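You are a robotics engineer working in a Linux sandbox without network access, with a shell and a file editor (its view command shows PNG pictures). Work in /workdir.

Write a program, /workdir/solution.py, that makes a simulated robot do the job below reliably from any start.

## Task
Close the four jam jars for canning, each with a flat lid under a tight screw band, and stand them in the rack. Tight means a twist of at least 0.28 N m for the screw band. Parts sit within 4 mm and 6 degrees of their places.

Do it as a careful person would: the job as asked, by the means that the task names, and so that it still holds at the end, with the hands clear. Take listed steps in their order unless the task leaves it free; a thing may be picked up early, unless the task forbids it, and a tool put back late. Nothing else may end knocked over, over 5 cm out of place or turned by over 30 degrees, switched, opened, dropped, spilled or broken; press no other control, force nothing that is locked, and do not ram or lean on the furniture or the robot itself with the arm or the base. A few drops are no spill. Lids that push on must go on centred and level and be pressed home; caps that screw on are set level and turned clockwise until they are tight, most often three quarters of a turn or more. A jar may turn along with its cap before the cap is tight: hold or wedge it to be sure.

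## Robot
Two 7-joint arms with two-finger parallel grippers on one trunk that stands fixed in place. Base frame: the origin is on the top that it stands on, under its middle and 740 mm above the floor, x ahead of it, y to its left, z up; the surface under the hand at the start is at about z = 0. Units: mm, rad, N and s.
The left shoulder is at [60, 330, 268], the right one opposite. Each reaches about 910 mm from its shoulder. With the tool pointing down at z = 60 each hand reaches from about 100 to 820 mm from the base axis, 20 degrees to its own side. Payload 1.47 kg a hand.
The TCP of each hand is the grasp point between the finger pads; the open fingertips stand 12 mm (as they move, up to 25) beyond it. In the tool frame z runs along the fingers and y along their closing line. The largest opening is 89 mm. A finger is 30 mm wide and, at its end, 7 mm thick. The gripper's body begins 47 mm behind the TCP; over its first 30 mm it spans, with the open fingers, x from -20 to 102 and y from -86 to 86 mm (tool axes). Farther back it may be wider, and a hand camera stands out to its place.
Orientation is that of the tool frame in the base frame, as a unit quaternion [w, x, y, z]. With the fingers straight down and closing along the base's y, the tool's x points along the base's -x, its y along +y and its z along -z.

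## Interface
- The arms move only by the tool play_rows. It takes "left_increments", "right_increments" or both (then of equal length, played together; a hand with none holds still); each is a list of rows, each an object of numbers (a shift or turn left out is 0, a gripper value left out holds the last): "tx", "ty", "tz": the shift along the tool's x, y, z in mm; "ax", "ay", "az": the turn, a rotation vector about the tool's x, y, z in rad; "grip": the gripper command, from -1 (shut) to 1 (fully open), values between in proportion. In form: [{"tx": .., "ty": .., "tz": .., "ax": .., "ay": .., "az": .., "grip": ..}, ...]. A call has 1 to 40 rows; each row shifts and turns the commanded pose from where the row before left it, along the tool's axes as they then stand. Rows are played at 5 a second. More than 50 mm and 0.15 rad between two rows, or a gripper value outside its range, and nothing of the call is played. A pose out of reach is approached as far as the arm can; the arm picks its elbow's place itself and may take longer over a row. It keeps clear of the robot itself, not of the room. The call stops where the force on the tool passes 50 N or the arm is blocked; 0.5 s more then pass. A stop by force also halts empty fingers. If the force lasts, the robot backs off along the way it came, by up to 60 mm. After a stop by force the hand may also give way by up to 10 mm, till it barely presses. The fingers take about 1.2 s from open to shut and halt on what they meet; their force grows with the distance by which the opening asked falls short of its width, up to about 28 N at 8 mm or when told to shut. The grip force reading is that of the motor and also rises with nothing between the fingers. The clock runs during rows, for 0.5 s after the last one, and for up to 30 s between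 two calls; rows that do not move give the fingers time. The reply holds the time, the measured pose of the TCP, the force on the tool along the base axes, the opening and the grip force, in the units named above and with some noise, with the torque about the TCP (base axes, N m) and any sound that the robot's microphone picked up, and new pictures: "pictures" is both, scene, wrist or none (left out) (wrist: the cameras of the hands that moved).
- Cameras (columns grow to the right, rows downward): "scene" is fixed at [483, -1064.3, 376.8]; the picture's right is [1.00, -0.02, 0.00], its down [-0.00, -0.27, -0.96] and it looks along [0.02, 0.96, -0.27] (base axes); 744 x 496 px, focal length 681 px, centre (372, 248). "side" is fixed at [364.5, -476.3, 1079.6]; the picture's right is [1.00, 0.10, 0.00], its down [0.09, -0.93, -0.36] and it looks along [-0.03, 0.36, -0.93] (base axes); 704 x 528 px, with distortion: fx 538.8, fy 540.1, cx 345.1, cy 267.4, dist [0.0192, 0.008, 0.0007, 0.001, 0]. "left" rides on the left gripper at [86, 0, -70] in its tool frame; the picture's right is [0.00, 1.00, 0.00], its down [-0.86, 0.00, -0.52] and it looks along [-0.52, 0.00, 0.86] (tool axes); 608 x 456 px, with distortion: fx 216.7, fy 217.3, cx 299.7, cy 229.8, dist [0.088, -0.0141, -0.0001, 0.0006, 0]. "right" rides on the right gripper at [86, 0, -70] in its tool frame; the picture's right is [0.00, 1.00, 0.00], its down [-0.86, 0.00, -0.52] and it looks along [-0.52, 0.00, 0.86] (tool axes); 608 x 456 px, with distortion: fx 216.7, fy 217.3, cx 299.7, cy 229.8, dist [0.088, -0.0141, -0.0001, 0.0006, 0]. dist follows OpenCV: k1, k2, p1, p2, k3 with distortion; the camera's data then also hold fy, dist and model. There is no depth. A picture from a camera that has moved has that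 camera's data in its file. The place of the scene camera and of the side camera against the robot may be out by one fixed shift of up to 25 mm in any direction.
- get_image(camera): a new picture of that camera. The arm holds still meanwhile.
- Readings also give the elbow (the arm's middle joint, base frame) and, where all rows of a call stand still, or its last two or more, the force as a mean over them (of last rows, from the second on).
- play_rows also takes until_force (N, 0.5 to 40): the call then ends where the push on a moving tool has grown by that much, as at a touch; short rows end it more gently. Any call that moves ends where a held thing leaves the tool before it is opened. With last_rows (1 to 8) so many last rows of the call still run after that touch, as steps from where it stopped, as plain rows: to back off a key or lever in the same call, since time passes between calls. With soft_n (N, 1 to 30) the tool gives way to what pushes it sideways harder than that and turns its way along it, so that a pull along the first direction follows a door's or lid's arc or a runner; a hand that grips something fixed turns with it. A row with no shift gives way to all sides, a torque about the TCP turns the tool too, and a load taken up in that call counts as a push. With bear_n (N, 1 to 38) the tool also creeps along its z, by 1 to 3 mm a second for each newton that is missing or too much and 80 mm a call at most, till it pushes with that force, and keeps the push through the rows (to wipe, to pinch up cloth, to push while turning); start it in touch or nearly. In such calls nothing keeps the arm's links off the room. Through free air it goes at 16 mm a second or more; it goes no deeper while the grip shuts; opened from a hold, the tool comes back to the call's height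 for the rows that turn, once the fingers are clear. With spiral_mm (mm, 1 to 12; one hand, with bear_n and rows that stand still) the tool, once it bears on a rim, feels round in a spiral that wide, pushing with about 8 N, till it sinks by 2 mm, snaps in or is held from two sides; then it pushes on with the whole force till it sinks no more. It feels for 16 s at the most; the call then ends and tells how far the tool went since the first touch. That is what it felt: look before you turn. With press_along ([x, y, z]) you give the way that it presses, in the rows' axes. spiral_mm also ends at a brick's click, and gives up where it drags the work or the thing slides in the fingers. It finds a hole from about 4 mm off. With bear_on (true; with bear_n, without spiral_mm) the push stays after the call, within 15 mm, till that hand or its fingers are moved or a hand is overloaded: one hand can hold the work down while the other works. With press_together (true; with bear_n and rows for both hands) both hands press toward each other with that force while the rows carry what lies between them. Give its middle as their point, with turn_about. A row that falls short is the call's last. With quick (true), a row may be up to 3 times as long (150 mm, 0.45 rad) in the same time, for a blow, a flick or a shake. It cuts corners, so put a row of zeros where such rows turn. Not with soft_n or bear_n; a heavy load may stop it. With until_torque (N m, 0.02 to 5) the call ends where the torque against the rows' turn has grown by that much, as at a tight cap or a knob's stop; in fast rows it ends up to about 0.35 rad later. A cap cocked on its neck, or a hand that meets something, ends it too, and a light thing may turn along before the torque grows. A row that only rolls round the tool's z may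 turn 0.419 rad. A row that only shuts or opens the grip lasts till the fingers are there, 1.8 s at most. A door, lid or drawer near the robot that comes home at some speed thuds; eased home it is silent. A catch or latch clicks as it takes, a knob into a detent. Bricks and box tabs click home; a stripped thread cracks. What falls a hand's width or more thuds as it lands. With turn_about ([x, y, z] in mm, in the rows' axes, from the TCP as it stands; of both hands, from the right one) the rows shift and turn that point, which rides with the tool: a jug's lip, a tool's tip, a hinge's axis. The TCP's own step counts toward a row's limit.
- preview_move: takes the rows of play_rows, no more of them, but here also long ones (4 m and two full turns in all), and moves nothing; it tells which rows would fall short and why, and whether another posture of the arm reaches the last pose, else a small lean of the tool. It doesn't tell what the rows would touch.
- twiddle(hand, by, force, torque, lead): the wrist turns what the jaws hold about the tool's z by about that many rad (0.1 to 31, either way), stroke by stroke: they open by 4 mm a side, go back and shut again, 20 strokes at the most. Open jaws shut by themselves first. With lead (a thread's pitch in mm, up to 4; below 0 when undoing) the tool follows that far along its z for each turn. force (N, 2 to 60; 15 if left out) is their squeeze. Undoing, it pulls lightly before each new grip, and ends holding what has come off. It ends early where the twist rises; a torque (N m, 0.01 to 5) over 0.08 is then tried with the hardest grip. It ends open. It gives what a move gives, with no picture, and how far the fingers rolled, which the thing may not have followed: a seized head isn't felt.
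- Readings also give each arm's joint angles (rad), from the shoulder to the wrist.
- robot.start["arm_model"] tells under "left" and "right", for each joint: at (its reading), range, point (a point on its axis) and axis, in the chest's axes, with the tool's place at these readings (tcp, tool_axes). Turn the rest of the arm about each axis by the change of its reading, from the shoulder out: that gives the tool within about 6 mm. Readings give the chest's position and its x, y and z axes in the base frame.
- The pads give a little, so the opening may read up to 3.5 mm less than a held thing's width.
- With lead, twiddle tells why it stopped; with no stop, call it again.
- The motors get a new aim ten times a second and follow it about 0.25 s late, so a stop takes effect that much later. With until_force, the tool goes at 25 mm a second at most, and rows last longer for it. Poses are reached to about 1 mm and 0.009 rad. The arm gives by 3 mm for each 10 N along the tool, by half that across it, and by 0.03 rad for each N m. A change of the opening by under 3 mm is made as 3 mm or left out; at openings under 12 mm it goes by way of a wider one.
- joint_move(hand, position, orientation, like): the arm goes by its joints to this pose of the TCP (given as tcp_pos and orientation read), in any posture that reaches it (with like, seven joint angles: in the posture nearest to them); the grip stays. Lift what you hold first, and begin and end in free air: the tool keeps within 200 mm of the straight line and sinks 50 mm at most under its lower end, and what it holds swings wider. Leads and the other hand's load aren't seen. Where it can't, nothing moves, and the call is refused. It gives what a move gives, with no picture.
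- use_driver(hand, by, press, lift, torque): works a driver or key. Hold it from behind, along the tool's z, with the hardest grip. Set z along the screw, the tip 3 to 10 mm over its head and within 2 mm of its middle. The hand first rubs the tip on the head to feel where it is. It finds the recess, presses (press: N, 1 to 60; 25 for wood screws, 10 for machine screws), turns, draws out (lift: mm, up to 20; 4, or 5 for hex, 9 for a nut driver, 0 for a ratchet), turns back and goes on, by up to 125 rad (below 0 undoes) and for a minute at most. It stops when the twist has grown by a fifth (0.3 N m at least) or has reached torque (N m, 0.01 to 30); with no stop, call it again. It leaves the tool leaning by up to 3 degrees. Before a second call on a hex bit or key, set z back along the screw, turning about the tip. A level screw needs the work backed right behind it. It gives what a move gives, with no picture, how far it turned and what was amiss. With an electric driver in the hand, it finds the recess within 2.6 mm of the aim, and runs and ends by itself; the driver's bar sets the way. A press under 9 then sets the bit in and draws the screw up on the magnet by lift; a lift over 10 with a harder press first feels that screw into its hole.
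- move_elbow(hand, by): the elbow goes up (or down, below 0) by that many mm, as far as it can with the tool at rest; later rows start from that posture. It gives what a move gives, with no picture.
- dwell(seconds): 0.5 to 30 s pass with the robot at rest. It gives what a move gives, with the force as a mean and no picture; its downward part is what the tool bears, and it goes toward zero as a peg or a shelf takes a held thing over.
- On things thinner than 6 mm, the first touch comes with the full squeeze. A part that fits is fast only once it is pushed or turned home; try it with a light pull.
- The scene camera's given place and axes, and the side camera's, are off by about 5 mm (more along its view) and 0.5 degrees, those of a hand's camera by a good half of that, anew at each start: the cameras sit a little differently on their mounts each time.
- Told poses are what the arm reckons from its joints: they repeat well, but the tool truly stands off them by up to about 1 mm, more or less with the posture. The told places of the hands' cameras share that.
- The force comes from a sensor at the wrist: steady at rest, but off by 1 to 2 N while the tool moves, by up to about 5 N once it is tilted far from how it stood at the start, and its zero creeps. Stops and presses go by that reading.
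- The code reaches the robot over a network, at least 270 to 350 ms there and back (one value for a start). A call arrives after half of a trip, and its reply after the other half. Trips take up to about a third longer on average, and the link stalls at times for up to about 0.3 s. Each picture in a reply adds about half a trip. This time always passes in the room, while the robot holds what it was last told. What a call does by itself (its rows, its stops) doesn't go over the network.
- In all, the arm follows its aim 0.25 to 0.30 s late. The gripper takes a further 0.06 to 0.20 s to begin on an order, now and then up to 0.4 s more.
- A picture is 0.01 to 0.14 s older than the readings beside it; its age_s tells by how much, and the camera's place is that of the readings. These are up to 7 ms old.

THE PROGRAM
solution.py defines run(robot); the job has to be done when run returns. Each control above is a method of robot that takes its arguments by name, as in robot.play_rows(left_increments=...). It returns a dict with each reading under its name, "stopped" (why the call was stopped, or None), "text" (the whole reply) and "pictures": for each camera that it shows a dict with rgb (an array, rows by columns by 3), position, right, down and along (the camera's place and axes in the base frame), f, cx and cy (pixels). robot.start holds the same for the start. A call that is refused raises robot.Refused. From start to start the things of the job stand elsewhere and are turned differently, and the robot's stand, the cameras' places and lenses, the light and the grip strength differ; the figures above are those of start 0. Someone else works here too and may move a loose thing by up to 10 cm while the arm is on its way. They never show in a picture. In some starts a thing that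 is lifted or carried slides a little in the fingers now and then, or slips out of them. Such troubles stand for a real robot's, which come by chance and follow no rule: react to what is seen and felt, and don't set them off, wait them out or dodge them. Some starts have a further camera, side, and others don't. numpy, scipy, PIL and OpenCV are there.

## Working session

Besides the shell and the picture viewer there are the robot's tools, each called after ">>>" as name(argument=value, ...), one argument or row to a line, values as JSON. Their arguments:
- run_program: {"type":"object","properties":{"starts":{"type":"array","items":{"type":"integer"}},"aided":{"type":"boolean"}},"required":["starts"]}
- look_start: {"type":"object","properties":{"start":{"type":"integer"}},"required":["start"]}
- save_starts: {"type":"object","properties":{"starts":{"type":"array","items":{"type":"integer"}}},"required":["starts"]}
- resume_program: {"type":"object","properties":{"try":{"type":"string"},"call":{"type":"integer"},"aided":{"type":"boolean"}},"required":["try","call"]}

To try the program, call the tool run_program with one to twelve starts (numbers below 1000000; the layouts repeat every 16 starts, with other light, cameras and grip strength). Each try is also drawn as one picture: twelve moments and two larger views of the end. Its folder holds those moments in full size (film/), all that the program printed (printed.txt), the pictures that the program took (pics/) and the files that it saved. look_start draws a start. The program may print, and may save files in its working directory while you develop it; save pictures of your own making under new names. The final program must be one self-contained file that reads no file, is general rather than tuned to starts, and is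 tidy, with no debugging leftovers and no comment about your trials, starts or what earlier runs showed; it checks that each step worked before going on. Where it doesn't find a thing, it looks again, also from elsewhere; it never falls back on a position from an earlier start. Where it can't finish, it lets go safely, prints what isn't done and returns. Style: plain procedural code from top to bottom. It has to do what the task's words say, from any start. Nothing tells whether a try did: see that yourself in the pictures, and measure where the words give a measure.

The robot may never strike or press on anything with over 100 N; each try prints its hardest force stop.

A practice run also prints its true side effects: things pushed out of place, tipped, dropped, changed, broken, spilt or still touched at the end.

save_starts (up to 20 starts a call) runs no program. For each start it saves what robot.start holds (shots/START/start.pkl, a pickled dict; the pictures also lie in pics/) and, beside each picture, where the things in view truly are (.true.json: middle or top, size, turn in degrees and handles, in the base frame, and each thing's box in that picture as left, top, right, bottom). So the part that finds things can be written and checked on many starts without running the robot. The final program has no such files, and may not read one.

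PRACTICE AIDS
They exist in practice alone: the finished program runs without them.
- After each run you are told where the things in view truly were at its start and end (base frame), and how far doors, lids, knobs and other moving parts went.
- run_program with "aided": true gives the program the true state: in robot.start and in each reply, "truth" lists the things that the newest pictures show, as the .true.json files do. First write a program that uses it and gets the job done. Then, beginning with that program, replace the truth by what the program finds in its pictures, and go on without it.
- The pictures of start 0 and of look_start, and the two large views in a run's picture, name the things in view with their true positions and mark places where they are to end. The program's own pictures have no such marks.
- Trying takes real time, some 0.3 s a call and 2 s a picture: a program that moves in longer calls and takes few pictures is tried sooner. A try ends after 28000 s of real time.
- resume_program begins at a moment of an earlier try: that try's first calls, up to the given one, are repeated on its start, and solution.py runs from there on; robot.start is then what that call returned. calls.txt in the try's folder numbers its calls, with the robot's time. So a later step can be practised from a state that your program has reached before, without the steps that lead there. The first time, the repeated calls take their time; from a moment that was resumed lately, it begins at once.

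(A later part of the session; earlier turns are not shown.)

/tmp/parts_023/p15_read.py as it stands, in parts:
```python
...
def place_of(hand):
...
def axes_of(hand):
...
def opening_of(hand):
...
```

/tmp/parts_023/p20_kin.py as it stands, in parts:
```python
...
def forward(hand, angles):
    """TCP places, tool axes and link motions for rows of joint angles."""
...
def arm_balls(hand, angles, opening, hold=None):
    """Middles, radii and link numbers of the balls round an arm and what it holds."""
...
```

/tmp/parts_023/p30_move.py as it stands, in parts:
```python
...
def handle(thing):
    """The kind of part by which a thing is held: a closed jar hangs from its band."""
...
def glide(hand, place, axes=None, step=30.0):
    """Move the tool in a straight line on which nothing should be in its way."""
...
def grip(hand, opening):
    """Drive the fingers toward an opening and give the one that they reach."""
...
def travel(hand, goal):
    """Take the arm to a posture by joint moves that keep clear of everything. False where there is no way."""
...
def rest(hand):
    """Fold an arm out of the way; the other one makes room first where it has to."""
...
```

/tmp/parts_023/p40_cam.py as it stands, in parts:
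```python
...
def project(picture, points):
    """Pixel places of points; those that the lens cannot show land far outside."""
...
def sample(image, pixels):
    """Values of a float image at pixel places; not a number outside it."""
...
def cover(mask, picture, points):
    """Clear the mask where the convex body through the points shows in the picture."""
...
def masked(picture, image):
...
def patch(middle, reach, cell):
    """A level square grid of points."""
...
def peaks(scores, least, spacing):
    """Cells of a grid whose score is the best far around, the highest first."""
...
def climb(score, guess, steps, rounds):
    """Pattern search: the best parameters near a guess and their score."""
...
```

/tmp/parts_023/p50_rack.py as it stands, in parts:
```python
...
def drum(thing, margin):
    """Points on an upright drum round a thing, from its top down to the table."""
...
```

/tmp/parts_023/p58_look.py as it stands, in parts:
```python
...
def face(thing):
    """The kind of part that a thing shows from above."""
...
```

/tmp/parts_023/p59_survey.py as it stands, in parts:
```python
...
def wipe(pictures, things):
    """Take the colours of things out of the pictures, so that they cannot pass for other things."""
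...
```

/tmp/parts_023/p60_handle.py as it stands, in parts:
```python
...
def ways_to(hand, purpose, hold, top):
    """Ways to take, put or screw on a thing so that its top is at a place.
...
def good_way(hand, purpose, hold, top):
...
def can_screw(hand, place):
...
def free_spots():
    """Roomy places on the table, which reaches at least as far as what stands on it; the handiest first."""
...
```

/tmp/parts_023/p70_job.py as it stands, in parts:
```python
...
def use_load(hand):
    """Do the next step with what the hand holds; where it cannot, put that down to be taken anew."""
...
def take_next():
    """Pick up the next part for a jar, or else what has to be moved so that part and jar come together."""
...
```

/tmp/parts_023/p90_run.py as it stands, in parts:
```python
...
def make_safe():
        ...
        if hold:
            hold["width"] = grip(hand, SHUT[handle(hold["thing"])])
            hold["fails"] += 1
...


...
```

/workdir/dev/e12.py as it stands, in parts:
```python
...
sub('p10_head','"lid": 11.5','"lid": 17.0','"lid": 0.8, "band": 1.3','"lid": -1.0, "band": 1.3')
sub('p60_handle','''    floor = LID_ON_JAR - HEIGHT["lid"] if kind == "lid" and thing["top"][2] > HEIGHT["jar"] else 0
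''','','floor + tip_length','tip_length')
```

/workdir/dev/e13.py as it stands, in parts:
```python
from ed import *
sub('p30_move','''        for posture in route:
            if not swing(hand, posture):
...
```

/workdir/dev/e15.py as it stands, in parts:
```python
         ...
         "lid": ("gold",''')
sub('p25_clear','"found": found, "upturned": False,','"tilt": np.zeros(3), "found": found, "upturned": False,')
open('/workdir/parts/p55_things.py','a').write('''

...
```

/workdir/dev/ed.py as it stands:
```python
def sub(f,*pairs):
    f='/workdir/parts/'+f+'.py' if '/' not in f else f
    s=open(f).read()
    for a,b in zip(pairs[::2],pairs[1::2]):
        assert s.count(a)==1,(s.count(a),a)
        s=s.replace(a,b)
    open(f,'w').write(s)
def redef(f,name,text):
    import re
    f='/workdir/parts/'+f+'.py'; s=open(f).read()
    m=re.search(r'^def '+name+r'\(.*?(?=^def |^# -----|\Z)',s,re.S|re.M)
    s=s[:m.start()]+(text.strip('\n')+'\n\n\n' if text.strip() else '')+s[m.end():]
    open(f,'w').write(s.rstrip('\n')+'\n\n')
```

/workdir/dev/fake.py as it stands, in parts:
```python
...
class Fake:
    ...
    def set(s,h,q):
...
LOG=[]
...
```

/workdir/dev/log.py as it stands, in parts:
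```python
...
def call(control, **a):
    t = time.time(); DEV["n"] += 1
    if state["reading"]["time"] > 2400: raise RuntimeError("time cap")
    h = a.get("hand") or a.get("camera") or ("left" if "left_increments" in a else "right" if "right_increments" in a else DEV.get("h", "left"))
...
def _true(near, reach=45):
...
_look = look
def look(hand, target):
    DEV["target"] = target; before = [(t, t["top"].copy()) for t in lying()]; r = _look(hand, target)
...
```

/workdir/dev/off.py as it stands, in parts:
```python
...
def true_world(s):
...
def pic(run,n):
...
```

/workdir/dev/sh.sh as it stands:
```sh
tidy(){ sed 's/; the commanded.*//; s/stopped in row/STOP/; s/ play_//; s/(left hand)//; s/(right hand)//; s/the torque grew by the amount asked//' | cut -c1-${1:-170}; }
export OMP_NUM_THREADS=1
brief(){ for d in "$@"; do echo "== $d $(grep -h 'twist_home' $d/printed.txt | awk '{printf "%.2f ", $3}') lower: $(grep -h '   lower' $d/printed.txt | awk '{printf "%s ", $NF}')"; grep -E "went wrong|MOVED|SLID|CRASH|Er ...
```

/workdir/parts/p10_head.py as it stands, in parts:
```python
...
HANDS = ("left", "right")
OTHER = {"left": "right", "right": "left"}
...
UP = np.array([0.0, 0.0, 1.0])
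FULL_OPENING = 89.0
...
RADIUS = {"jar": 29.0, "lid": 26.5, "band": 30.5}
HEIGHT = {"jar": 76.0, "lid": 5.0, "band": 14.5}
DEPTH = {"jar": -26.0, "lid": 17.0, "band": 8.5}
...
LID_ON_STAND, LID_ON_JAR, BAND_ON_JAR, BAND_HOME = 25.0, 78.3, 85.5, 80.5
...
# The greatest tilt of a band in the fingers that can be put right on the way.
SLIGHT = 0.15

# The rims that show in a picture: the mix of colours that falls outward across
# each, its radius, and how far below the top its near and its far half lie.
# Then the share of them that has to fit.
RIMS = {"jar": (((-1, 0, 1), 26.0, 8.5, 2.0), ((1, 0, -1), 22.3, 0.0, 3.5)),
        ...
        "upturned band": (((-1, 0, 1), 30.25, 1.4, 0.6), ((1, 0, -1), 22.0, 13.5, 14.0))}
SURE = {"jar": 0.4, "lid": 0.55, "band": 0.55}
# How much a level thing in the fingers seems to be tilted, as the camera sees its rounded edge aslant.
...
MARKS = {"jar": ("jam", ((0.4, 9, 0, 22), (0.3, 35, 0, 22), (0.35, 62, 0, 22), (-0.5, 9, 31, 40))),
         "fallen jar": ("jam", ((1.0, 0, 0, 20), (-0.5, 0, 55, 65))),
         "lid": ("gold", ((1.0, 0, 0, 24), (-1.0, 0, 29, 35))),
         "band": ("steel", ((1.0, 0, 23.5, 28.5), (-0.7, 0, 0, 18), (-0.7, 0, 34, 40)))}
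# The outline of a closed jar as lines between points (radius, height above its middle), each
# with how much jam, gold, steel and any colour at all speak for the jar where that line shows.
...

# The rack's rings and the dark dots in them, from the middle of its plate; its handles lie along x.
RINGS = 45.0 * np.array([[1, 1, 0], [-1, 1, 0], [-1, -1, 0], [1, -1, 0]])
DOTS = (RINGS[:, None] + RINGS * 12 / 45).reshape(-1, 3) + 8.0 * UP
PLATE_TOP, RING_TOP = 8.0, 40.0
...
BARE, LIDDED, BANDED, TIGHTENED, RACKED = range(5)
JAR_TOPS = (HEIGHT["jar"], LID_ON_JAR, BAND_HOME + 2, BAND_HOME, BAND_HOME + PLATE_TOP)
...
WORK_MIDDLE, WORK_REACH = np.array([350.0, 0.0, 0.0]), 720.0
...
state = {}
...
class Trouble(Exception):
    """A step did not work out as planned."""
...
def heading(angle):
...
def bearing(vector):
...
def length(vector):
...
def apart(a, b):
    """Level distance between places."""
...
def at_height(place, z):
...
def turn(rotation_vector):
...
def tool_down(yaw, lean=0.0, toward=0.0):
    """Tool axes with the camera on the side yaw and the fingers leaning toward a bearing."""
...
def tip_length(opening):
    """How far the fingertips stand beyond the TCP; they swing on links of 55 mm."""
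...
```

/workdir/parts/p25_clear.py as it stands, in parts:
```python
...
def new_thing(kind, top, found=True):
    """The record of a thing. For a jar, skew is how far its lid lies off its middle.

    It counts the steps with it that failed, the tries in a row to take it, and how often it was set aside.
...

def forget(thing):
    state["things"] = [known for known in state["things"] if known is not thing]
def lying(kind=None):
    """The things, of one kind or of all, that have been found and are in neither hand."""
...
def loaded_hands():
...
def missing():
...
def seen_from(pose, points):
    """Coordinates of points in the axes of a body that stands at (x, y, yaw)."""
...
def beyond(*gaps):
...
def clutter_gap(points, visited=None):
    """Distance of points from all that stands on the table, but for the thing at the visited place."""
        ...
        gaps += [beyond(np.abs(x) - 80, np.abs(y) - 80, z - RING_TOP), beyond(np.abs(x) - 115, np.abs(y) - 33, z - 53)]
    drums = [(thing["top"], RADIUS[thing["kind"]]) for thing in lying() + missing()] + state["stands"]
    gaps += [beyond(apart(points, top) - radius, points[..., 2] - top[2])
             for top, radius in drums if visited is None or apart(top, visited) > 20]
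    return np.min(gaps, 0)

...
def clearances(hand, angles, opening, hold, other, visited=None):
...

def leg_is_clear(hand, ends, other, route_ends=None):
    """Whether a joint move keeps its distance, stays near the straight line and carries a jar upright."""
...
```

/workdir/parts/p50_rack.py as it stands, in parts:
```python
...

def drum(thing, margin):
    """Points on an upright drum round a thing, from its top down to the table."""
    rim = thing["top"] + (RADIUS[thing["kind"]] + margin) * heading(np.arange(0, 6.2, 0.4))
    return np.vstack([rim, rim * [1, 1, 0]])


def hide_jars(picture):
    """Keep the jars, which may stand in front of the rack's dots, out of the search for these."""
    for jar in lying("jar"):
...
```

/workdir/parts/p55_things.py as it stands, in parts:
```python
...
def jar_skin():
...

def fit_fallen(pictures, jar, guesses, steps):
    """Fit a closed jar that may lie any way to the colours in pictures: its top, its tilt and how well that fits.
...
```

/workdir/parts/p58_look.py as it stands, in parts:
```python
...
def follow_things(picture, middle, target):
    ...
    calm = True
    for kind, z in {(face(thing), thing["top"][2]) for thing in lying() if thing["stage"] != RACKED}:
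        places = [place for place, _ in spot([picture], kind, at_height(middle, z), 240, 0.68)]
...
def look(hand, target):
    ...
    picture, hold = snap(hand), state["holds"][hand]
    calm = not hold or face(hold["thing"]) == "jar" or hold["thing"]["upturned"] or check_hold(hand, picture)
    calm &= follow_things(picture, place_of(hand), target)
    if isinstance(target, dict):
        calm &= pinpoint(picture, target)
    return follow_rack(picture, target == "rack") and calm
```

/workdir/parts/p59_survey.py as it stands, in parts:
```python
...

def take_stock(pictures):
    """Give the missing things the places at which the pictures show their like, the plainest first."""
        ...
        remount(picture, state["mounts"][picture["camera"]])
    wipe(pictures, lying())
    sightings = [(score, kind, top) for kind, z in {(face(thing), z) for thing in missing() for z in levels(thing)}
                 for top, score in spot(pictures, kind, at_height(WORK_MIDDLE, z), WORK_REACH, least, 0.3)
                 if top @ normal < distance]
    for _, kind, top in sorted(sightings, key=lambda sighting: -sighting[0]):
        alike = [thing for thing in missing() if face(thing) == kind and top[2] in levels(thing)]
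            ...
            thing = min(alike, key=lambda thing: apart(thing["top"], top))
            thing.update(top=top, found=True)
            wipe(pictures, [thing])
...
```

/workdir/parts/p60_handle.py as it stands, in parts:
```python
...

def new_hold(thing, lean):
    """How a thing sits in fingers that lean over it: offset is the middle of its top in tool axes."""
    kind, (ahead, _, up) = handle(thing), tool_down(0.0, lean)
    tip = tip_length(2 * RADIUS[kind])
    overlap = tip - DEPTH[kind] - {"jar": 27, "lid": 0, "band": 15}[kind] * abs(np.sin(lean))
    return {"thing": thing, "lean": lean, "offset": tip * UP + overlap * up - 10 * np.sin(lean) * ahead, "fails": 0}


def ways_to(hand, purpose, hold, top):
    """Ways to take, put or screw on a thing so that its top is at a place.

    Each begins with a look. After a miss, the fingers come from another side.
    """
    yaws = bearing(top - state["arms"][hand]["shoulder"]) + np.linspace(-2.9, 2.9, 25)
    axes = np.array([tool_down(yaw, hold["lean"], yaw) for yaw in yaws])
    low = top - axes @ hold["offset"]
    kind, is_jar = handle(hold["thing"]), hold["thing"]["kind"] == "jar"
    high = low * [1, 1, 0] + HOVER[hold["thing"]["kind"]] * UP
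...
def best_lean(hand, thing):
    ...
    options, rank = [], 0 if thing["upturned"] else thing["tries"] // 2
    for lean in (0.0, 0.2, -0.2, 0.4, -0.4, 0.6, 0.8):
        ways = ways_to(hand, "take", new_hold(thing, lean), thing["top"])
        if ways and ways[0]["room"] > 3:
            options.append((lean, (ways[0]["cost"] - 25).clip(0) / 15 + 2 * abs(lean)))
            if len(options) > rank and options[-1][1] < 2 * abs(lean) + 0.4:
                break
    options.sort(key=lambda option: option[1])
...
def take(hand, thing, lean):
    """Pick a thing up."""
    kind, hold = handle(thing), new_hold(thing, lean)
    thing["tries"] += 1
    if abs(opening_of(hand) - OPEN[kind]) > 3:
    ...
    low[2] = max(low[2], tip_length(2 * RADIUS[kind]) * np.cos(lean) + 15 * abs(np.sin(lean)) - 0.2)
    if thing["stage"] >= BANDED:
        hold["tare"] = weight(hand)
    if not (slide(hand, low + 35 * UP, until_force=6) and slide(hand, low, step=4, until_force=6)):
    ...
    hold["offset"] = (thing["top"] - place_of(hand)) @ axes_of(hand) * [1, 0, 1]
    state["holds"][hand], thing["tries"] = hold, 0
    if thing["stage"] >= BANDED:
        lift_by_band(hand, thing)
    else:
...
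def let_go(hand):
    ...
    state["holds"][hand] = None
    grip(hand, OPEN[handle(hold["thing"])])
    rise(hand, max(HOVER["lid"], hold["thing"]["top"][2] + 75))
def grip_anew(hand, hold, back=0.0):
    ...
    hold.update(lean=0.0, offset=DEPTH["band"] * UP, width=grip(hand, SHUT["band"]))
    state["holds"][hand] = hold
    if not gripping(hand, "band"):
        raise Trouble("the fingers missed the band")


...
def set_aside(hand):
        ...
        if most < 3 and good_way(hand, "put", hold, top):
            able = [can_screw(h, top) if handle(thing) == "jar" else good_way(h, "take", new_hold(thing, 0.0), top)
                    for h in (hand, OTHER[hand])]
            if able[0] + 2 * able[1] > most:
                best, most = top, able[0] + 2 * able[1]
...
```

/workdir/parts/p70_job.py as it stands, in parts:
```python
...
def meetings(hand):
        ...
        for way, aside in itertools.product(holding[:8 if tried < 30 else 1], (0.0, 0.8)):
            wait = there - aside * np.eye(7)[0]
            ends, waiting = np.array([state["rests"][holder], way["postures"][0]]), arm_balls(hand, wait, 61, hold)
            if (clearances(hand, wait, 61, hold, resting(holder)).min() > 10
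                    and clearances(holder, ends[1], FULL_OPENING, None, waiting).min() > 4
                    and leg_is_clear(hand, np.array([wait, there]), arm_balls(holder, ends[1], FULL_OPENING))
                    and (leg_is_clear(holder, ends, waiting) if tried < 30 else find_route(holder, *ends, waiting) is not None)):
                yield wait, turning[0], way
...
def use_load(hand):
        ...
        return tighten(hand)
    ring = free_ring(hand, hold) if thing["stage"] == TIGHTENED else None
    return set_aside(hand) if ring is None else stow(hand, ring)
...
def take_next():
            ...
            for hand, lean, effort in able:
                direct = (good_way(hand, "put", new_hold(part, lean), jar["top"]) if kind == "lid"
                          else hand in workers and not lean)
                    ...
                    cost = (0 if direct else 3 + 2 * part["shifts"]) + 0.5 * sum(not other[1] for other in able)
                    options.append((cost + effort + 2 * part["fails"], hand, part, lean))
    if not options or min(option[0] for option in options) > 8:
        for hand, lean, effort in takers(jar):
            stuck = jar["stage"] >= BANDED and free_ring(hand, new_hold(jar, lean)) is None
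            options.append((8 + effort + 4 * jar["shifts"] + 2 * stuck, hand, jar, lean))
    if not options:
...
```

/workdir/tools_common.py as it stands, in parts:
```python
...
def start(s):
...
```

```bash
cd /workdir/dev; source sh.sh; cat > e16.py <<'EOF'
from ed import *
s=open('/workdir/parts/p10_head.py').read()
a=s.index('# The outline of a closed jar'); b=s.index("\n# The rack's rings")
open('/workdir/parts/p10_head.py','w').write(s[:a]+'''# How far the middle of the jam lies below a closed jar's top. The jar's outline as lines between points (radius,
# height above that middle), each with how much jam, gold, steel and any colour at all speak for the jar there.
JAM_DEPTH = 48.0
OUTLINE = (((0, 48), (22, 48), (-0.5, 0.7, -0.3, 0.0)), ((22, 48), (30, 48), (-0.4, 0.0, 0.3, -0.2)),
           ((30, 48), (30, 33), (-0.4, 0.0, 0.3, -0.2)), ((25, 32), (29, 26), (1.0, 0.0, 0.0, -0.5)),
           ((29, 26), (29, -30), (1.0, 0.0, 0.0, -0.5)), ((29, -30), (0, -33), (1.0, 0.0, 0.0, -0.5)))
'''+s[b:])
redef('p55_things','fit_fallen','''
def jar_judge(pictures, jar):
    """A function that tells how well a closed jar fits the pictures' colours, for places of its jam and tilts."""
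    def judge(middles, tilts):
        axes = turn(np.atleast_2d(tilts)).transpose(0, 2, 1)
        skin, total = np.atleast_2d(middles)[:, None] + points @ axes, 0
        for picture, colours in zip(pictures, maps):
            rays = picture["position"] - skin
            sizes = (normals @ axes * rays).sum(2).clip(0) / length(rays) ** 3
            total += (sizes * np.nansum(sample(colours, project(picture, skin)) * votes, 2)).sum(1)
        return total / sum((1.4 * RADIUS["jar"] / length(picture["position"] - middle_of(jar))) ** 2 for picture in pictures)

    (points, normals, votes), maps = jar_skin(), []
    for picture in pictures:
        seen = picture["clear"].astype(np.float32)
        for other in lying("jar"):
            if other is not jar:
                cover(seen, picture, drum(other, 4))
        maps.append(cv2.blur(np.dstack([seen * picture[colour] for colour in ("jam", "gold", "steel")] + [seen]), (3, 3)))
    return judge


def fit_fallen(pictures, place):
    """The top and the tilt of a closed jar that lies any way with its jam near a place, and how well that fits."""
    judge = jar_judge(pictures, new_thing("jar", place + JAM_DEPTH * UP))
    middle, _ = climb(lambda middles: judge(middles, np.zeros(3)), place, [10, 10, 10], 3)
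    tilts = patch(np.zeros(3), 2.0, 0.2)
    scores = judge(middle, tilts.reshape(-1, 3)).reshape(tilts.shape[:2])
    pose, score = max((climb(lambda poses: judge(poses[:, :3], poses[:, 3:] @ np.eye(2, 3)),
                             np.append(middle, tilts[cell][:2]), [3, 3, 3, 0.1, 0.1], 3)
                       for cell in peaks(scores, -np.inf, 2)[:5]), key=lambda fit: fit[1])
    tilt = np.append(pose[3:], 0)
    return pose[:3] + JAM_DEPTH * turn(tilt)[:, 2], tilt, score
''')
sub('p25_clear','''def forget(thing):''','''def middle_of(jar):
    return jar["top"] - JAM_DEPTH * turn(jar["tilt"])[:, 2]


def forget(thing):''')
EOF
python e16.py; cat > t_f1.py <<'EOF'
from off import *
def find(Ps,jar):
    wipe(Ps,lying()); t=time.time()
    for place,sc in spot(Ps,"fallen jar",at_height(WORK_MIDDLE,40),WORK_REACH,0.6,0.3):
        Q=[P for P in Ps if sample(masked(P,P['jam']),project(P,place[None]))[0]>.5]
        if not Q: continue
        top,tilt,q=fit_fallen(sorted(Q,key=lambda P:length(P['position']-place))[:6],place)
        print('  ',place,round(sc,2),len(Q),top,turn(tilt)[:,2],round(q,2),round(time.time()-t,1))
print('true top ~[243.8 56.6 78.5] axis',np.array([-31,-3,21])/37.6)
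for ns in ([38,39,40],[41,42,43],[38,39,40,41,42,43],[44,45,46],[47,48,49],range(44,60)):
    Ps=[pic('023_start134',n) for n in ns]; print(list(ns)); find(Ps,missing()[0])
print('upright, unwiped'); Ps=[pic('023_start134',n) for n in range(38,50)]
for j in lying('jar'): j['found']=False
find(Ps,None)
EOF
python t_f1.py
```

```text
true top ~[243.8 56.6 78.5] axis [-0.82 -0.08  0.56]
[38, 39, 40]
   [293.  51.  40.] 0.91 3 [303.2   68.82 -10.71] [ 0.2   0.11 -0.97] 0.65 5.4
[41, 42, 43]
   [293.  51.  40.] 0.92 3 [303.58  68.56  -8.71] [ 0.21  0.1  -0.97] 0.65 4.9
[38, 39, 40, 41, 42, 43]
   [293.  51.  40.] 0.91 6 [301.1   65.43 -10.04] [ 0.19  0.06 -0.98] 0.66 10.1
   [ 542. -111.   40.] 0.71 2 [ 619.28 -196.84    5.12] [-0.1   0.3   0.95] 0.09 12.9
   [ 497. -120.   40.] 0.64 4 [ 580.18 -116.79   39.71] [0.92 0.39 0.1 ] -0.03 17.1
[44, 45, 46]
   [299.  51.  40.] 0.9 3 [346.99  86.16  58.49] [0.9  0.38 0.21] 0.53 3.9
   [ 494. -123.   40.] 0.68 2 [ 590.99 -203.16 -117.66] [-0.5   0.44 -0.74] -0.11 6.3
[47, 48, 49]
   [278.  42.  40.] 0.9 3 [240.55  63.25  79.47] [-0.85  0.08  0.51] 0.55 4.1
   [ 494. -126.   40.] 0.64 2 [ 509.77 -136.47  -10.68] [-0.49 -0.41 -0.77] -0.13 6.1
[44, 45, 46, 47, 48, 49, 50, 51, 52, 53, 54, 55, 56, 57, 58, 59]
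   [290.  51.  40.] 0.8 8 [343.78  76.58  41.58] [ 0.96  0.28 -0.02] 0.63 8.1
   [ 497. -123.   40.] 0.63 6 [ 498.7  -150.28   19.54] [-0.16 -0.64 -0.75] -0.24 13.4
upright, unwiped
   [ 188. -117.   40.] 0.99 12 [ 190.33 -122.07  -18.87] [-0.08 -0.1  -0.99] 0.86 8.1
   [374. 255.  40.] 0.99 8 [377.17 262.19 -17.85] [ 0.08  0.1  -0.99] 0.96 15.5
   [302.  57.  40.] 0.94 11 [349.2   79.95  87.22] [0.02 0.02 1.  ] 0.81 23.9
   [ 497. -123.   40.] 0.64 8 [ 552.85 -124.6    12.45] [ 0.72 -0.12 -0.69] -0.09 28.2
```

```bash
cd /workdir/dev; source sh.sh; cat > e17.py <<'EOF'
from ed import *
redef('p55_things','jar_judge','''
def jar_judge(pictures, place, others):
    """A function that tells how well a closed jar near a place fits the pictures, for places of its jam and tilts.

    It counts against a pose where the jar would sink into the table or into one of the other jars.
    """
    def judge(middles, tilts):
        axes = turn(np.atleast_2d(tilts)).transpose(0, 2, 1)
        skin, total = np.atleast_2d(middles)[:, None] + points @ axes, 0
        for picture, colours in zip(pictures, maps):
            rays = picture["position"] - skin
            sizes = (normals @ axes * rays).sum(2).clip(0) / length(rays) ** 3
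            total += (sizes * np.nansum(sample(colours, project(picture, skin)) * votes, 2)).sum(1)
        gaps = np.min([skin[..., 2]] + [np.maximum(apart(skin, jar["top"]) - RADIUS["jar"], skin[..., 2] - jar["top"][2])
                                        for jar in others], (0, 2))
        return total / usual_size + 0.02 * np.minimum(gaps + 2, 0)

    (points, normals, votes), maps = jar_skin(), []
    usual_size = sum((1.4 * RADIUS["jar"] / length(picture["position"] - place)) ** 2 for picture in pictures)
    for picture in pictures:
        seen = picture["clear"].astype(np.float32)
        for jar in others:
            cover(seen, picture, drum(jar, 4))
        maps.append(cv2.blur(np.dstack([seen * picture[colour] for colour in ("jam", "gold", "steel")] + [seen]), (3, 3)))
    return judge
''')
sub('p55_things','jar_judge(pictures, new_thing("jar", place + JAM_DEPTH * UP))','jar_judge(pictures, place, lying("jar"))',
 'climb(lambda middles: judge(middles, np.zeros(3)), place, [10, 10, 10], 3)','climb(lambda middles: judge(middles, [1.5, 0, 0]) + judge(middles, [-1.5, 0, 0]), place, [10, 10, 10], 3)')
EOF
python e17.py; python t_f1.py
```

```text
true top ~[243.8 56.6 78.5] axis [-0.82 -0.08  0.56]
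[38, 39, 40]
   [293.  51.  40.] 0.91 3 [240.84  66.82  78.23] [-0.83  0.08  0.56] 0.88 2.6
[41, 42, 43]
   [293.  51.  40.] 0.92 3 [240.88  68.58  78.87] [-0.83  0.11  0.55] 0.95 2.5
[38, 39, 40, 41, 42, 43]
   [293.  51.  40.] 0.91 6 [240.84  67.57  78.23] [-0.83  0.08  0.56] 0.91 4.3
   [ 542. -111.   40.] 0.71 2 [515.97 -88.96  20.19] [ 0.12  0.78 -0.61] 0.01 7.1
   [ 497. -120.   40.] 0.64 4 [ 468.3  -150.28   28.75] [-0.79 -0.42 -0.45] -0.01 11.0
[44, 45, 46]
   [299.  51.  40.] 0.9 3 [239.93  66.78  77.23] [-0.84  0.08  0.54] 0.83 3.0
   [ 494. -123.   40.] 0.68 2 [510.1  -88.14  21.67] [-0.03  0.84 -0.55] -0.13 5.6
[47, 48, 49]
   [278.  42.  40.] 0.9 3 [240.15  63.78  78.82] [-0.84  0.06  0.54] 0.55 2.8
   [ 494. -126.   40.] 0.64 2 [ 526.61 -166.84   37.26] [ 0.08 -1.    0.02] -0.17 4.3
[44, 45, 46, 47, 48, 49, 50, 51, 52, 53, 54, 55, 56, 57, 58, 59]
   [290.  51.  40.] 0.8 8 [240.59  66.07  78.48] [-0.83  0.08  0.56] 0.9 6.0
   [ 497. -123.   40.] 0.63 6 [549.2  -83.94  35.62] [ 0.69  0.68 -0.25] -0.23 10.8
upright, unwiped
   [ 188. -117.   40.] 0.99 12 [ 164.13 -155.61   40.12] [-0.6  -0.78  0.18] 0.67 4.0
   [374. 255.  40.] 0.99 8 [393.21 302.43  37.55] [0.39 0.91 0.13] 0.84 8.7
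   [302.  57.  40.] 0.94 11 [241.05  67.    76.72] [-0.85  0.08  0.51] 1.04 13.1
   [ 497. -123.   40.] 0.64 8 [ 504.45 -162.44   85.24] [-0.27 -0.63  0.72] -0.09 16.9
```

```bash
cd /workdir/dev; source sh.sh; cat > e18.py <<'EOF'
from ed import *
import re
sub('p10_head','''SLIGHT = 0.15
''','''SLIGHT = 0.15
# The tilt from which a closed jar counts as fallen, and the leans of the fingers over a thing that stands or has fallen.
FALLEN = 0.7
LEANS, FALLEN_LEANS = (0.0, 0.2, -0.2, 0.4, -0.4, 0.6, 0.8), (1.0, 0.8, -0.8, 1.2, 0.6, -0.6)
''')
sub('p25_clear','''    """The record of a thing. For a jar, skew is how far its lid lies off its middle.
''','''    """The record of a thing. Its tilt is a turn from upright; a jar's skew is how far its lid lies off its middle.
''','''def middle_of(jar):
    return jar["top"] - JAM_DEPTH * turn(jar["tilt"])[:, 2]
''','''def fallen(thing):
    return length(thing["tilt"]) > FALLEN
''','''    drums = [(thing["top"], RADIUS[thing["kind"]]) for thing in lying() + missing()] + state["stands"]
    gaps += [beyond(apart(points, top) - radius, points[..., 2] - top[2])
             for top, radius in drums if visited is None or apart(top, visited) > 20]
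''','''    drums = [(thing["top"], RADIUS[thing["kind"]], thing["tilt"]) for thing in lying() + missing()]
    for top, radius, tilt in drums + [(*stand, np.zeros(3)) for stand in state["stands"]]:
        if visited is None or apart(top, visited) > 20:
            x, y, z = np.moveaxis((points - top) @ turn(tilt), -1, 0)
            gaps.append(beyond(np.hypot(x, y) - radius, z, -z - JAR_TOPS[RACKED]))
''')
redef('p25_clear','leg_is_clear','''
def leg_is_clear(hand, ends, other, route_ends):
    """Whether a joint move keeps its distance, stays near the straight line and tilts a jar no more than it must."""
    hold = state["holds"][hand]
    count = int(length((ends[1] - ends[0]) * [30, 30, 20, 20, 12, 12, 6])) + 4
    angles = np.vstack([route_ends, np.linspace(*ends, count)])
    places, axes, _ = forward(hand, angles)
    places, tilts = places[2:], length(axes[:, 2] - axes[1, 2])
    if (length(places - np.linspace(places[0], places[-1], count)).max() > 170
            or places[:, 2].min() < places[[0, -1], 2].min() - 35
            or hold and hold["thing"]["kind"] == "jar" and tilts.max() > tilts[0] + SLIGHT):
        return False
    rooms = clearances(hand, angles, opening_of(hand), hold, other)
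    return (rooms > np.minimum(12, rooms[:2].min(0) - 2)).all()
''')
redef('p30_move','handle','')
sub('p30_move','handle(hold["thing"])','hold["by"]')
redef('p50_rack','drum','''
def drum(thing, margin):
    """Points on a drum round a thing, from its top down to the table."""
    axes = turn(thing["tilt"])
    rim = thing["top"] + (RADIUS[thing["kind"]] + margin) * heading(np.arange(0, 6.2, 0.4)) @ axes.T
    foot = rim - HEIGHT[thing["kind"]] * axes[:, 2]
    return np.vstack([rim, foot, foot * [1, 1, 0]])
''')
redef('p55_things','fit_fallen','''
def fit_tilted(pictures, place):
    """The top and the tilt of a closed jar that lies any way with its jam near a place, and how well that fits."""
    judge, on_side = jar_judge(pictures, place, lying("jar")), np.array([1.5, 0, 0])
    middle, _ = climb(lambda middles: judge(middles, on_side) + judge(middles, -on_side), place, [10, 10, 10], 3)
    tilts = patch(np.zeros(3), 2.0, 0.2)
    scores = judge(middle, tilts.reshape(-1, 3)).reshape(tilts.shape[:2])
    guesses = [np.zeros(3)] + [tilts[cell] for cell in peaks(scores, -np.inf, 2)[:5]]
    pose, score = max((climb(lambda poses: judge(poses[:, :3], poses[:, 3:] @ np.eye(2, 3)),
                             np.append(middle, guess[:2]), [3, 3, 3, 0.1, 0.1], 3) for guess in guesses),
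                      key=lambda fit: fit[1])
    tilt = np.append(pose[3:], 0)
    return pose[:3] + JAM_DEPTH * turn(tilt)[:, 2], tilt, score
''')
sub('p58_look','''for thing in lying() if thing["stage"] != RACKED}:''','''for thing in lying()
                    if thing["stage"] != RACKED and not thing["tilt"].any()}:''',
'''def look(hand, target):''','''def pinpoint_tilted(picture, jar):
    """See from close by that a tilted jar still lies where it was found, and correct its place."""
    middle = jar["top"] - JAM_DEPTH * turn(jar["tilt"])[:, 2]
    judge = jar_judge([picture], middle, [other for other in lying("jar") if other is not jar])
    shift, score = climb(lambda shifts: judge(middle + shifts @ np.eye(2, 3), jar["tilt"]), np.zeros(2), [3, 3], 3)
    if score < SURE["tilted jar"] / 2 or length(shift) > 10:
        jar["found"] = False
        raise Trouble("the jar is not where it was")
    jar["top"] = jar["top"] + np.append(shift, 0) / 2


def look(hand, target):''',
'''    if isinstance(target, dict):
''','''    if isinstance(target, dict) and target["tilt"].any():
        pinpoint_tilted(picture, target)
    elif isinstance(target, dict):
''','''face(hold["thing"]) == "jar" or hold''','''hold["by"] == "jar" or hold''')
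sub('p10_head','"band": 0.55}','"band": 0.55, "tilted jar": 0.5}','"fallen jar": ("jam"','"tilted jar": ("jam"')
sub('p59_survey','''def take_stock(pictures):''','''def find_tilted(pictures, jar):
    """Note the pose of a closed jar where the pictures show it anywhere but upright on the table."""
    for place, _ in spot(pictures, "tilted jar", at_height(WORK_MIDDLE, RING_TOP), WORK_REACH, 0.6, 0.3)[:3]:
        views = [picture for picture in sorted(pictures, key=lambda picture: length(picture["position"] - place))
                 if sample(masked(picture, picture["jam"]), project(picture, place[None]))[0] > 0.5]
        if len(views) > 1 and not jar["found"]:
            top, tilt, score = fit_tilted(views[:6], place)
            if score > SURE["tilted jar"] and (length(tilt) > SLIGHT or top[2] > BAND_ON_JAR):
                jar.update(top=top, tilt=tilt * (length(tilt) > SLIGHT), found=True)
                wipe(pictures, [jar])


def take_stock(pictures):''','''    wipe(pictures, lying())
''','''    wipe(pictures, lying())
    for thing in missing():
        if thing["stage"] >= BANDED:
            find_tilted(pictures, thing)
''','thing.update(top=top, found=True)','thing.update(top=top, tilt=np.zeros(3), found=True)')
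redef('p60_handle','new_hold','''
def new_hold(thing, lean):
    """How a thing sits in fingers that lean over it: offset is the middle of its top in tool axes.

    A closed jar is held by its band, unless it has fallen: then it is held round the middle of its glass.
    """
    ahead, _, up = tool_down(0.0, lean)
    kind = "band" if thing["stage"] >= BANDED and not fallen(thing) else thing["kind"]
    tip = tip_length(2 * RADIUS[kind])
    overlap = tip - DEPTH[kind] - {"jar": 27, "lid": 0, "band": 15}[kind] * abs(np.sin(lean))
    offset = 12 * UP + BAND_HOME / 2 * up if fallen(thing) else tip * UP + overlap * up - 10 * np.sin(lean) * ahead
    return {"thing": thing, "by": kind, "lean": lean, "offset": offset, "fails": 0}
''')
sub('p60_handle','''    Each begins with a look. After a miss, the fingers come from another side.
    """
    yaws = bearing(top - state["arms"][hand]["shoulder"]) + np.linspace(-2.9, 2.9, 25)
    axes = np.array([tool_down(yaw, hold["lean"], yaw) for yaw in yaws])
''','''    Each begins with a look. The fingers close along a level line; after a miss they come from another side.
    """
    yaws, tilt = bearing(top - state["arms"][hand]["shoulder"]) + np.linspace(-2.9, 2.9, 25), hold["thing"]["tilt"]
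    if tilt.any():
        yaws = bearing(tilt) + np.add.outer([-np.pi / 2, np.pi / 2], np.linspace(-0.1, 0.1, 3) / length(tilt)).ravel()
    axes = turn(tilt) @ np.array([tool_down(yaw, hold["lean"], yaw) for yaw in yaws])
''','''kind, is_jar = handle(hold["thing"]), hold''','''kind, is_jar = hold["by"], hold''',
'''    for lean in (0.0, 0.2, -0.2, 0.4, -0.4, 0.6, 0.8):
        ways = ways_to(hand, "take", new_hold(thing, lean), thing["top"])
        if ways and ways[0]["room"] > 3:
            options.append((lean, (ways[0]["cost"] - 25).clip(0) / 15 + 2 * abs(lean)))
            if len(options) > rank and options[-1][1] < 2 * abs(lean) + 0.4:
''','''    leans = FALLEN_LEANS if fallen(thing) else LEANS
    for lean in leans:
        ways, strain = ways_to(hand, "take", new_hold(thing, lean), thing["top"]), 2 * abs(abs(lean) - leans[0])
        if ways and ways[0]["room"] > 3:
            options.append((lean, (ways[0]["cost"] - 25).clip(0) / 15 + strain))
            if len(options) > rank and options[-1][1] < strain + 0.4:
''','''    kind, hold = handle(thing), new_hold(thing, lean)
''','''    hold = new_hold(thing, lean)
    kind, may_come_off = hold["by"], thing["stage"] == BANDED and not thing["tilt"].any()
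''','''    if thing["stage"] >= BANDED:
        hold["tare"]''','''    if may_come_off:
        hold["tare"]''','''    state["holds"][hand], thing["tries"] = hold, 0
    if thing["stage"] >= BANDED:
''','''    state["holds"][hand] = hold
    thing.update(tries=0, tilt=np.zeros(3))
    if may_come_off:
''','OPEN[handle(hold["thing"])]','OPEN[hold["by"]]','''            able = [can_screw(h, top) if handle(thing) == "jar" else good_way(h, "take", new_hold(thing, 0.0), top)
                    for h in (hand, OTHER[hand])]
''','''            later = new_hold(thing, 0.0)
            able = [can_screw(h, top) if later["by"] == "jar" else good_way(h, "take", later, top)
                    for h in (hand, OTHER[hand])]
''')
s=open('/workdir/parts/p90_run.py').read().replace('handle(hold["thing"])','hold["by"]'); open('/workdir/parts/p90_run.py','w').write(s)
sub('p70_job','''            wait = there - aside * np.eye(7)[0]
''','''            wait, _ = coming = there - aside * np.outer([1, 0], np.eye(7)[0])
''','''leg_is_clear(hand, np.array([wait, there]), arm_balls(holder, ends[1], FULL_OPENING))
                    and (leg_is_clear(holder, ends, waiting) if tried < 30 else find_route(holder, *ends, waiting) is not None)):''',
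'''leg_is_clear(hand, coming, arm_balls(holder, ends[1], FULL_OPENING), coming)
                    and (leg_is_clear(holder, ends, waiting, ends) if tried < 30
                         else find_route(holder, *ends, waiting) is not None)):''',
'''if thing["stage"] == TIGHTENED else None''','''if thing["stage"] == TIGHTENED and hold["by"] == "band" else None''',
'''                    options.append((cost + effort + 2 * part["fails"], hand, part, lean))
''','''                    cost += apart(part["top"], jar["top"]) / 700 + 2 * part["fails"]
                    options.append((cost + effort, hand, part, lean))
''','''stuck = jar["stage"] >= BANDED and free_ring''','''stuck = jar["stage"] >= BANDED and not jar["tilt"].any() and free_ring''',
'''min(option[0] for option in options) > 8:''','''min(option[0] for option in options) > 8.5:''','''options.append((8 + effort''','''options.append((8.5 + effort''')
EOF
python e18.py; grep -n "handle(" ../parts/*.py *.py | grep -v "^e[0-9]"; cat > t_f2.py <<'EOF'
import fake; from fake import *
off.look=lambda hand,target:True
rng=np.random.default_rng(int(sys.argv[1]))
for k in range(int(sys.argv[2])):
    s=rng.integers(16); true_world(s); n,o=state['wall']; state['wall']=(n,o+10)
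    F=Fake(start(s)); state.update(robot=F,jar=None,busy=None,footprints=np.array([t['top'] for t in lying()]))
    for h in HANDS: F.set(h,state['rests'][h])
    state['reading']=F.r; state['aims']={h:(place_of(h),axes_of(h)) for h in HANDS}
    jar=lying('jar')[0]; jar.update(stage=TIGHTENED,top=np.array([-900,0,0.]))
    if k%2:
        while True:
            m=np.array([rng.uniform(200,650),rng.uniform(-350,350),29.])
            if clutter_gap(m)>45 and m@n<o-80: break
        th=np.pi/2
    else: m=at_height(state['rack'],52); th=rng.uniform(.3,1.1)
    jar['tilt']=th*heading(rng.uniform(0,6.3)); jar['top']=m+43*turn(jar['tilt'])[:,2]
    LOG.clear(); t=time.time(); err=''
    try:
        off.take_next(); off.use_load(loaded_hands()[0])
    except Trouble as e: err=str(e)
    print(s,m.round(),round(th,2),' '.join(LOG).strip(),err,f'{time.time()-t:.0f}s moves {F.n}',flush=True)
EOF
(timeout 500 python t_f2.py 1 14 > /tmp/m1.txt 2>&1 &); timeout 500 python t_f2.py 2 14; sleep 10; cat /tmp/m1.txt
```

```text
13 [392.  66.  52.] 0.54 L:jar(371,57) >rack  1s moves 3
4 [241.  70.  29.] 1.57 R:jar(198,75)@-0.8 >ASIDE  1s moves 5
15 [378.  71.  52.] 0.34 L:jar(392,73) >rack  1s moves 3
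3 [268. -47.  29.] 1.57 L:jar(229,-26)@-0.8 >ASIDE  1s moves 5
15 [378.  71.  52.] 0.81  neither hand can get at a jar 1s moves 0
6 [ 284. -108.   29.] 1.57 R:jar(280,-64)@-0.8 >ASIDE  1s moves 6
11 [ 392. -122.   52.] 0.92  neither hand can get at a jar 1s moves 0
14 [ 247. -209.   29.] 1.57  neither hand can get at a jar 0s moves 0
8 [ 417. -111.   52.] 0.98  neither hand can get at a jar 1s moves 0
10 [ 297. -280.   29.] 1.57 R:jar(307,-321)@1.2 >ASIDE  2s moves 13
8 [ 417. -111.   52.] 0.67 R:jar(401,-132) >rack  1s moves 5
11 [576. -80.  29.] 1.57 R:jar(569,-122)@1.2 >ASIDE  1s moves 9
12 [295. 284.  52.] 0.91  neither hand can get at a jar 0s moves 0
9 [ 288. -230.   29.] 1.57 R:jar(327,-247)@1.0 >ASIDE  1s moves 4
7 [ 353. -150.   52.] 1.06  neither hand can get at a jar 0s moves 0
8 [390. 229.  29.] 1.57 L:jar(413,265)@1.2 >ASIDE  1s moves 6
10 [370. 127.  52.] 0.32 L:jar(356,126) >rack  1s moves 3
8 [318. 175.  29.] 1.57 L:jar(360,183)@1.0 >ASIDE  1s moves 5
7 [ 353. -150.   52.] 1.08  neither hand can get at a jar 0s moves 0
7 [252.  86.  29.] 1.57 R:jar(209,78)@1.0 >ASIDE  1s moves 8
5 [ 298. -126.   52.] 1.03  neither hand can get at a jar 0s moves 0
9 [569. 128.  29.] 1.57  neither hand can get at a jar 1s moves 0
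13 [392.  66.  52.] 0.94  neither hand can get at a jar 1s moves 0
3 [237. 249.  29.] 1.57 R:jar(204,220)@1.0 >ASIDE  1s moves 9
13 [392.  66.  52.] 0.68 L:jar(418,70) >rack  1s moves 2
14 [524. 235.  29.] 1.57 L:jar(566,243)@1.0 >ASIDE  1s moves 6
7 [ 353. -150.   52.] 0.81  neither hand can get at a jar 0s moves 0
3 [ 634. -245.   29.] 1.57  neither hand can get at a jar 0s moves 0
```

```bash
cd /workdir/dev; source sh.sh; cat > e19.py <<'EOF'
from ed import *
sub('p10_head','(1.0, 0.8, -0.8, 1.2, 0.6, -0.6)','(1.0, 0.8, -0.8, 1.2, 1.35, 0.6, -0.6)')
sub('p60_handle','''    offset = 12 * UP + BAND_HOME / 2 * up if fallen(thing) else tip * UP + overlap * up - 10 * np.sin(lean) * ahead
''','''    offset = tip * UP + overlap * up - 10 * np.sin(lean) * ahead
    if fallen(thing):
        offset = (tip - 7.5) * UP + (HEIGHT["band"] + 17 / abs(np.sin(lean))) * up
''','then it is held round the middle of its glass','then it is held by the glass below the band',
'np.linspace(-0.1, 0.1, 3) / length(tilt))','np.linspace(-0.4, 0.4, 7))')
EOF
python e19.py; (timeout 500 python t_f2.py 1 24 > /tmp/m1.txt 2>&1 &); timeout 500 python t_f2.py 2 24 > /tmp/m2.txt; sleep 10; cat /tmp/m1.txt /tmp/m2.txt | grep -v "ASIDE  \|rack  "; cat /tmp/m1.txt /tmp/m2.txt | grep -o "@[-0-9.]*" | sort | uniq -c; cat flip.py
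cat > drop.py <<'EOF'

# ================================================================ development: drop closed jars on purpose
_rng = np.random.default_rng()
_stow = stow
def stow(hand, ring):
    jar = state["holds"][hand]["thing"]
    if jar.get("drops", 0) < 2:
        jar["drops"] = jar.get("drops", 0) + 1
        hold = state["holds"][hand]; rest(OTHER[hand])
        for _ in range(30):
            if jar["drops"] == 1: spots = free_spots(); place = spots[_rng.integers(min(len(spots), 4))]
            else: place = at_height(state["rack"], 0) + _rng.uniform(-100, 100, 3) * [1, 1, 0]
            ways = ways_to(hand, "take", hold, at_height(place, 180))
            if ways and travel(hand, ways[0]["postures"][0]): break
        rows = [{"grip": 0.7}]
        if jar["drops"] == 1:
            glide(hand, place_of(hand) - _rng.uniform(0, 60) * UP, turn(_rng.uniform(0.0, 0.75) * heading(_rng.uniform(0, 6.3))) @ axes_of(hand))
        print("DROP", jar["drops"], place_of(hand), np.round(seen_from(state["rack"], place_of(hand))), f"tilt {np.arccos(-axes_of(hand)[2,2]):.2f}")
        grip(hand, 76); call("dwell", seconds=1)
        raise Trouble("dropped on purpose")
    return _stow(hand, ring)
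def tighten(hand):
    state["holds"][hand]["thing"]["stage"] = TIGHTENED
_find_tilted = find_tilted
def find_tilted(pictures, jar):
    _find_tilted(pictures, jar); print("   TILTED", jar["found"], jar["top"], np.round(turn(jar["tilt"])[:, 2], 2).tolist(), _true(jar["top"], 60 if jar["found"] else 150))
SEARCHES = 1
EOF
sed -i 's/> 2400: raise/> 2000: raise/' log.py; python build.py log drop
```

```text
7 [ 353. -150.   52.] 1.08  neither hand can get at a jar 1s moves 0
5 [ 298. -126.   52.] 1.03  neither hand can get at a jar 1s moves 0
9 [569. 128.  29.] 1.57  neither hand can get at a jar 1s moves 0
13 [392.  66.  52.] 0.94  neither hand can get at a jar 1s moves 0
7 [ 353. -150.   52.] 0.81  neither hand can get at a jar 1s moves 0
3 [ 634. -245.   29.] 1.57  neither hand can get at a jar 0s moves 0
15 [378.  71.  52.] 1.01  neither hand can get at a jar 1s moves 0
12 [295. 284.  52.] 0.88  neither hand can get at a jar 1s moves 0
15 [378.  71.  52.] 0.81  neither hand can get at a jar 1s moves 0
11 [ 392. -122.   52.] 0.92  neither hand can get at a jar 1s moves 0
14 [ 247. -209.   29.] 1.57 R:jar(218,-241)@1.4 >ASIDE there is no room to put the jar down 1s moves 1
12 [295. 284.  52.] 0.91  neither hand can get at a jar 1s moves 0
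9 [479.   3.  29.] 1.57  neither hand can get at a jar 1s moves 0
13 [392.  66.  52.] 0.76  neither hand can get at a jar 1s moves 0
      1 @-0.8
      1 @0.4
     12 @1.0
      4 @1.2
      6 @1.4

_survey2 = survey
def survey(pictures):
    _survey2(pictures)
    if DEV.get("flipped"): return
    DEV["flipped"] = keep = []
    for kind in ("lid", "band"):
        _, hand, lean, part = min(((e + 3 * abs(l), h, l, p) for p in lying(kind) for h, l, e in takers(p)), key=lambda o: o[0])
        take(hand, part, lean); turn_over(hand); part["upturned"] = True; set_aside(OTHER[hand]); keep.append(part)
    for t in lying("lid") + lying("band"):
        if not any(t is k for k in keep): t["fails"] = 3
    for t in keep: t.update(upturned=False, found=False, shifts=0)
    print("FLIPPED"); _survey2([])
_stow2 = stow
def stow(hand, ring):
    _stow2(hand, ring); raise RuntimeError("test over")
2064 lines
```

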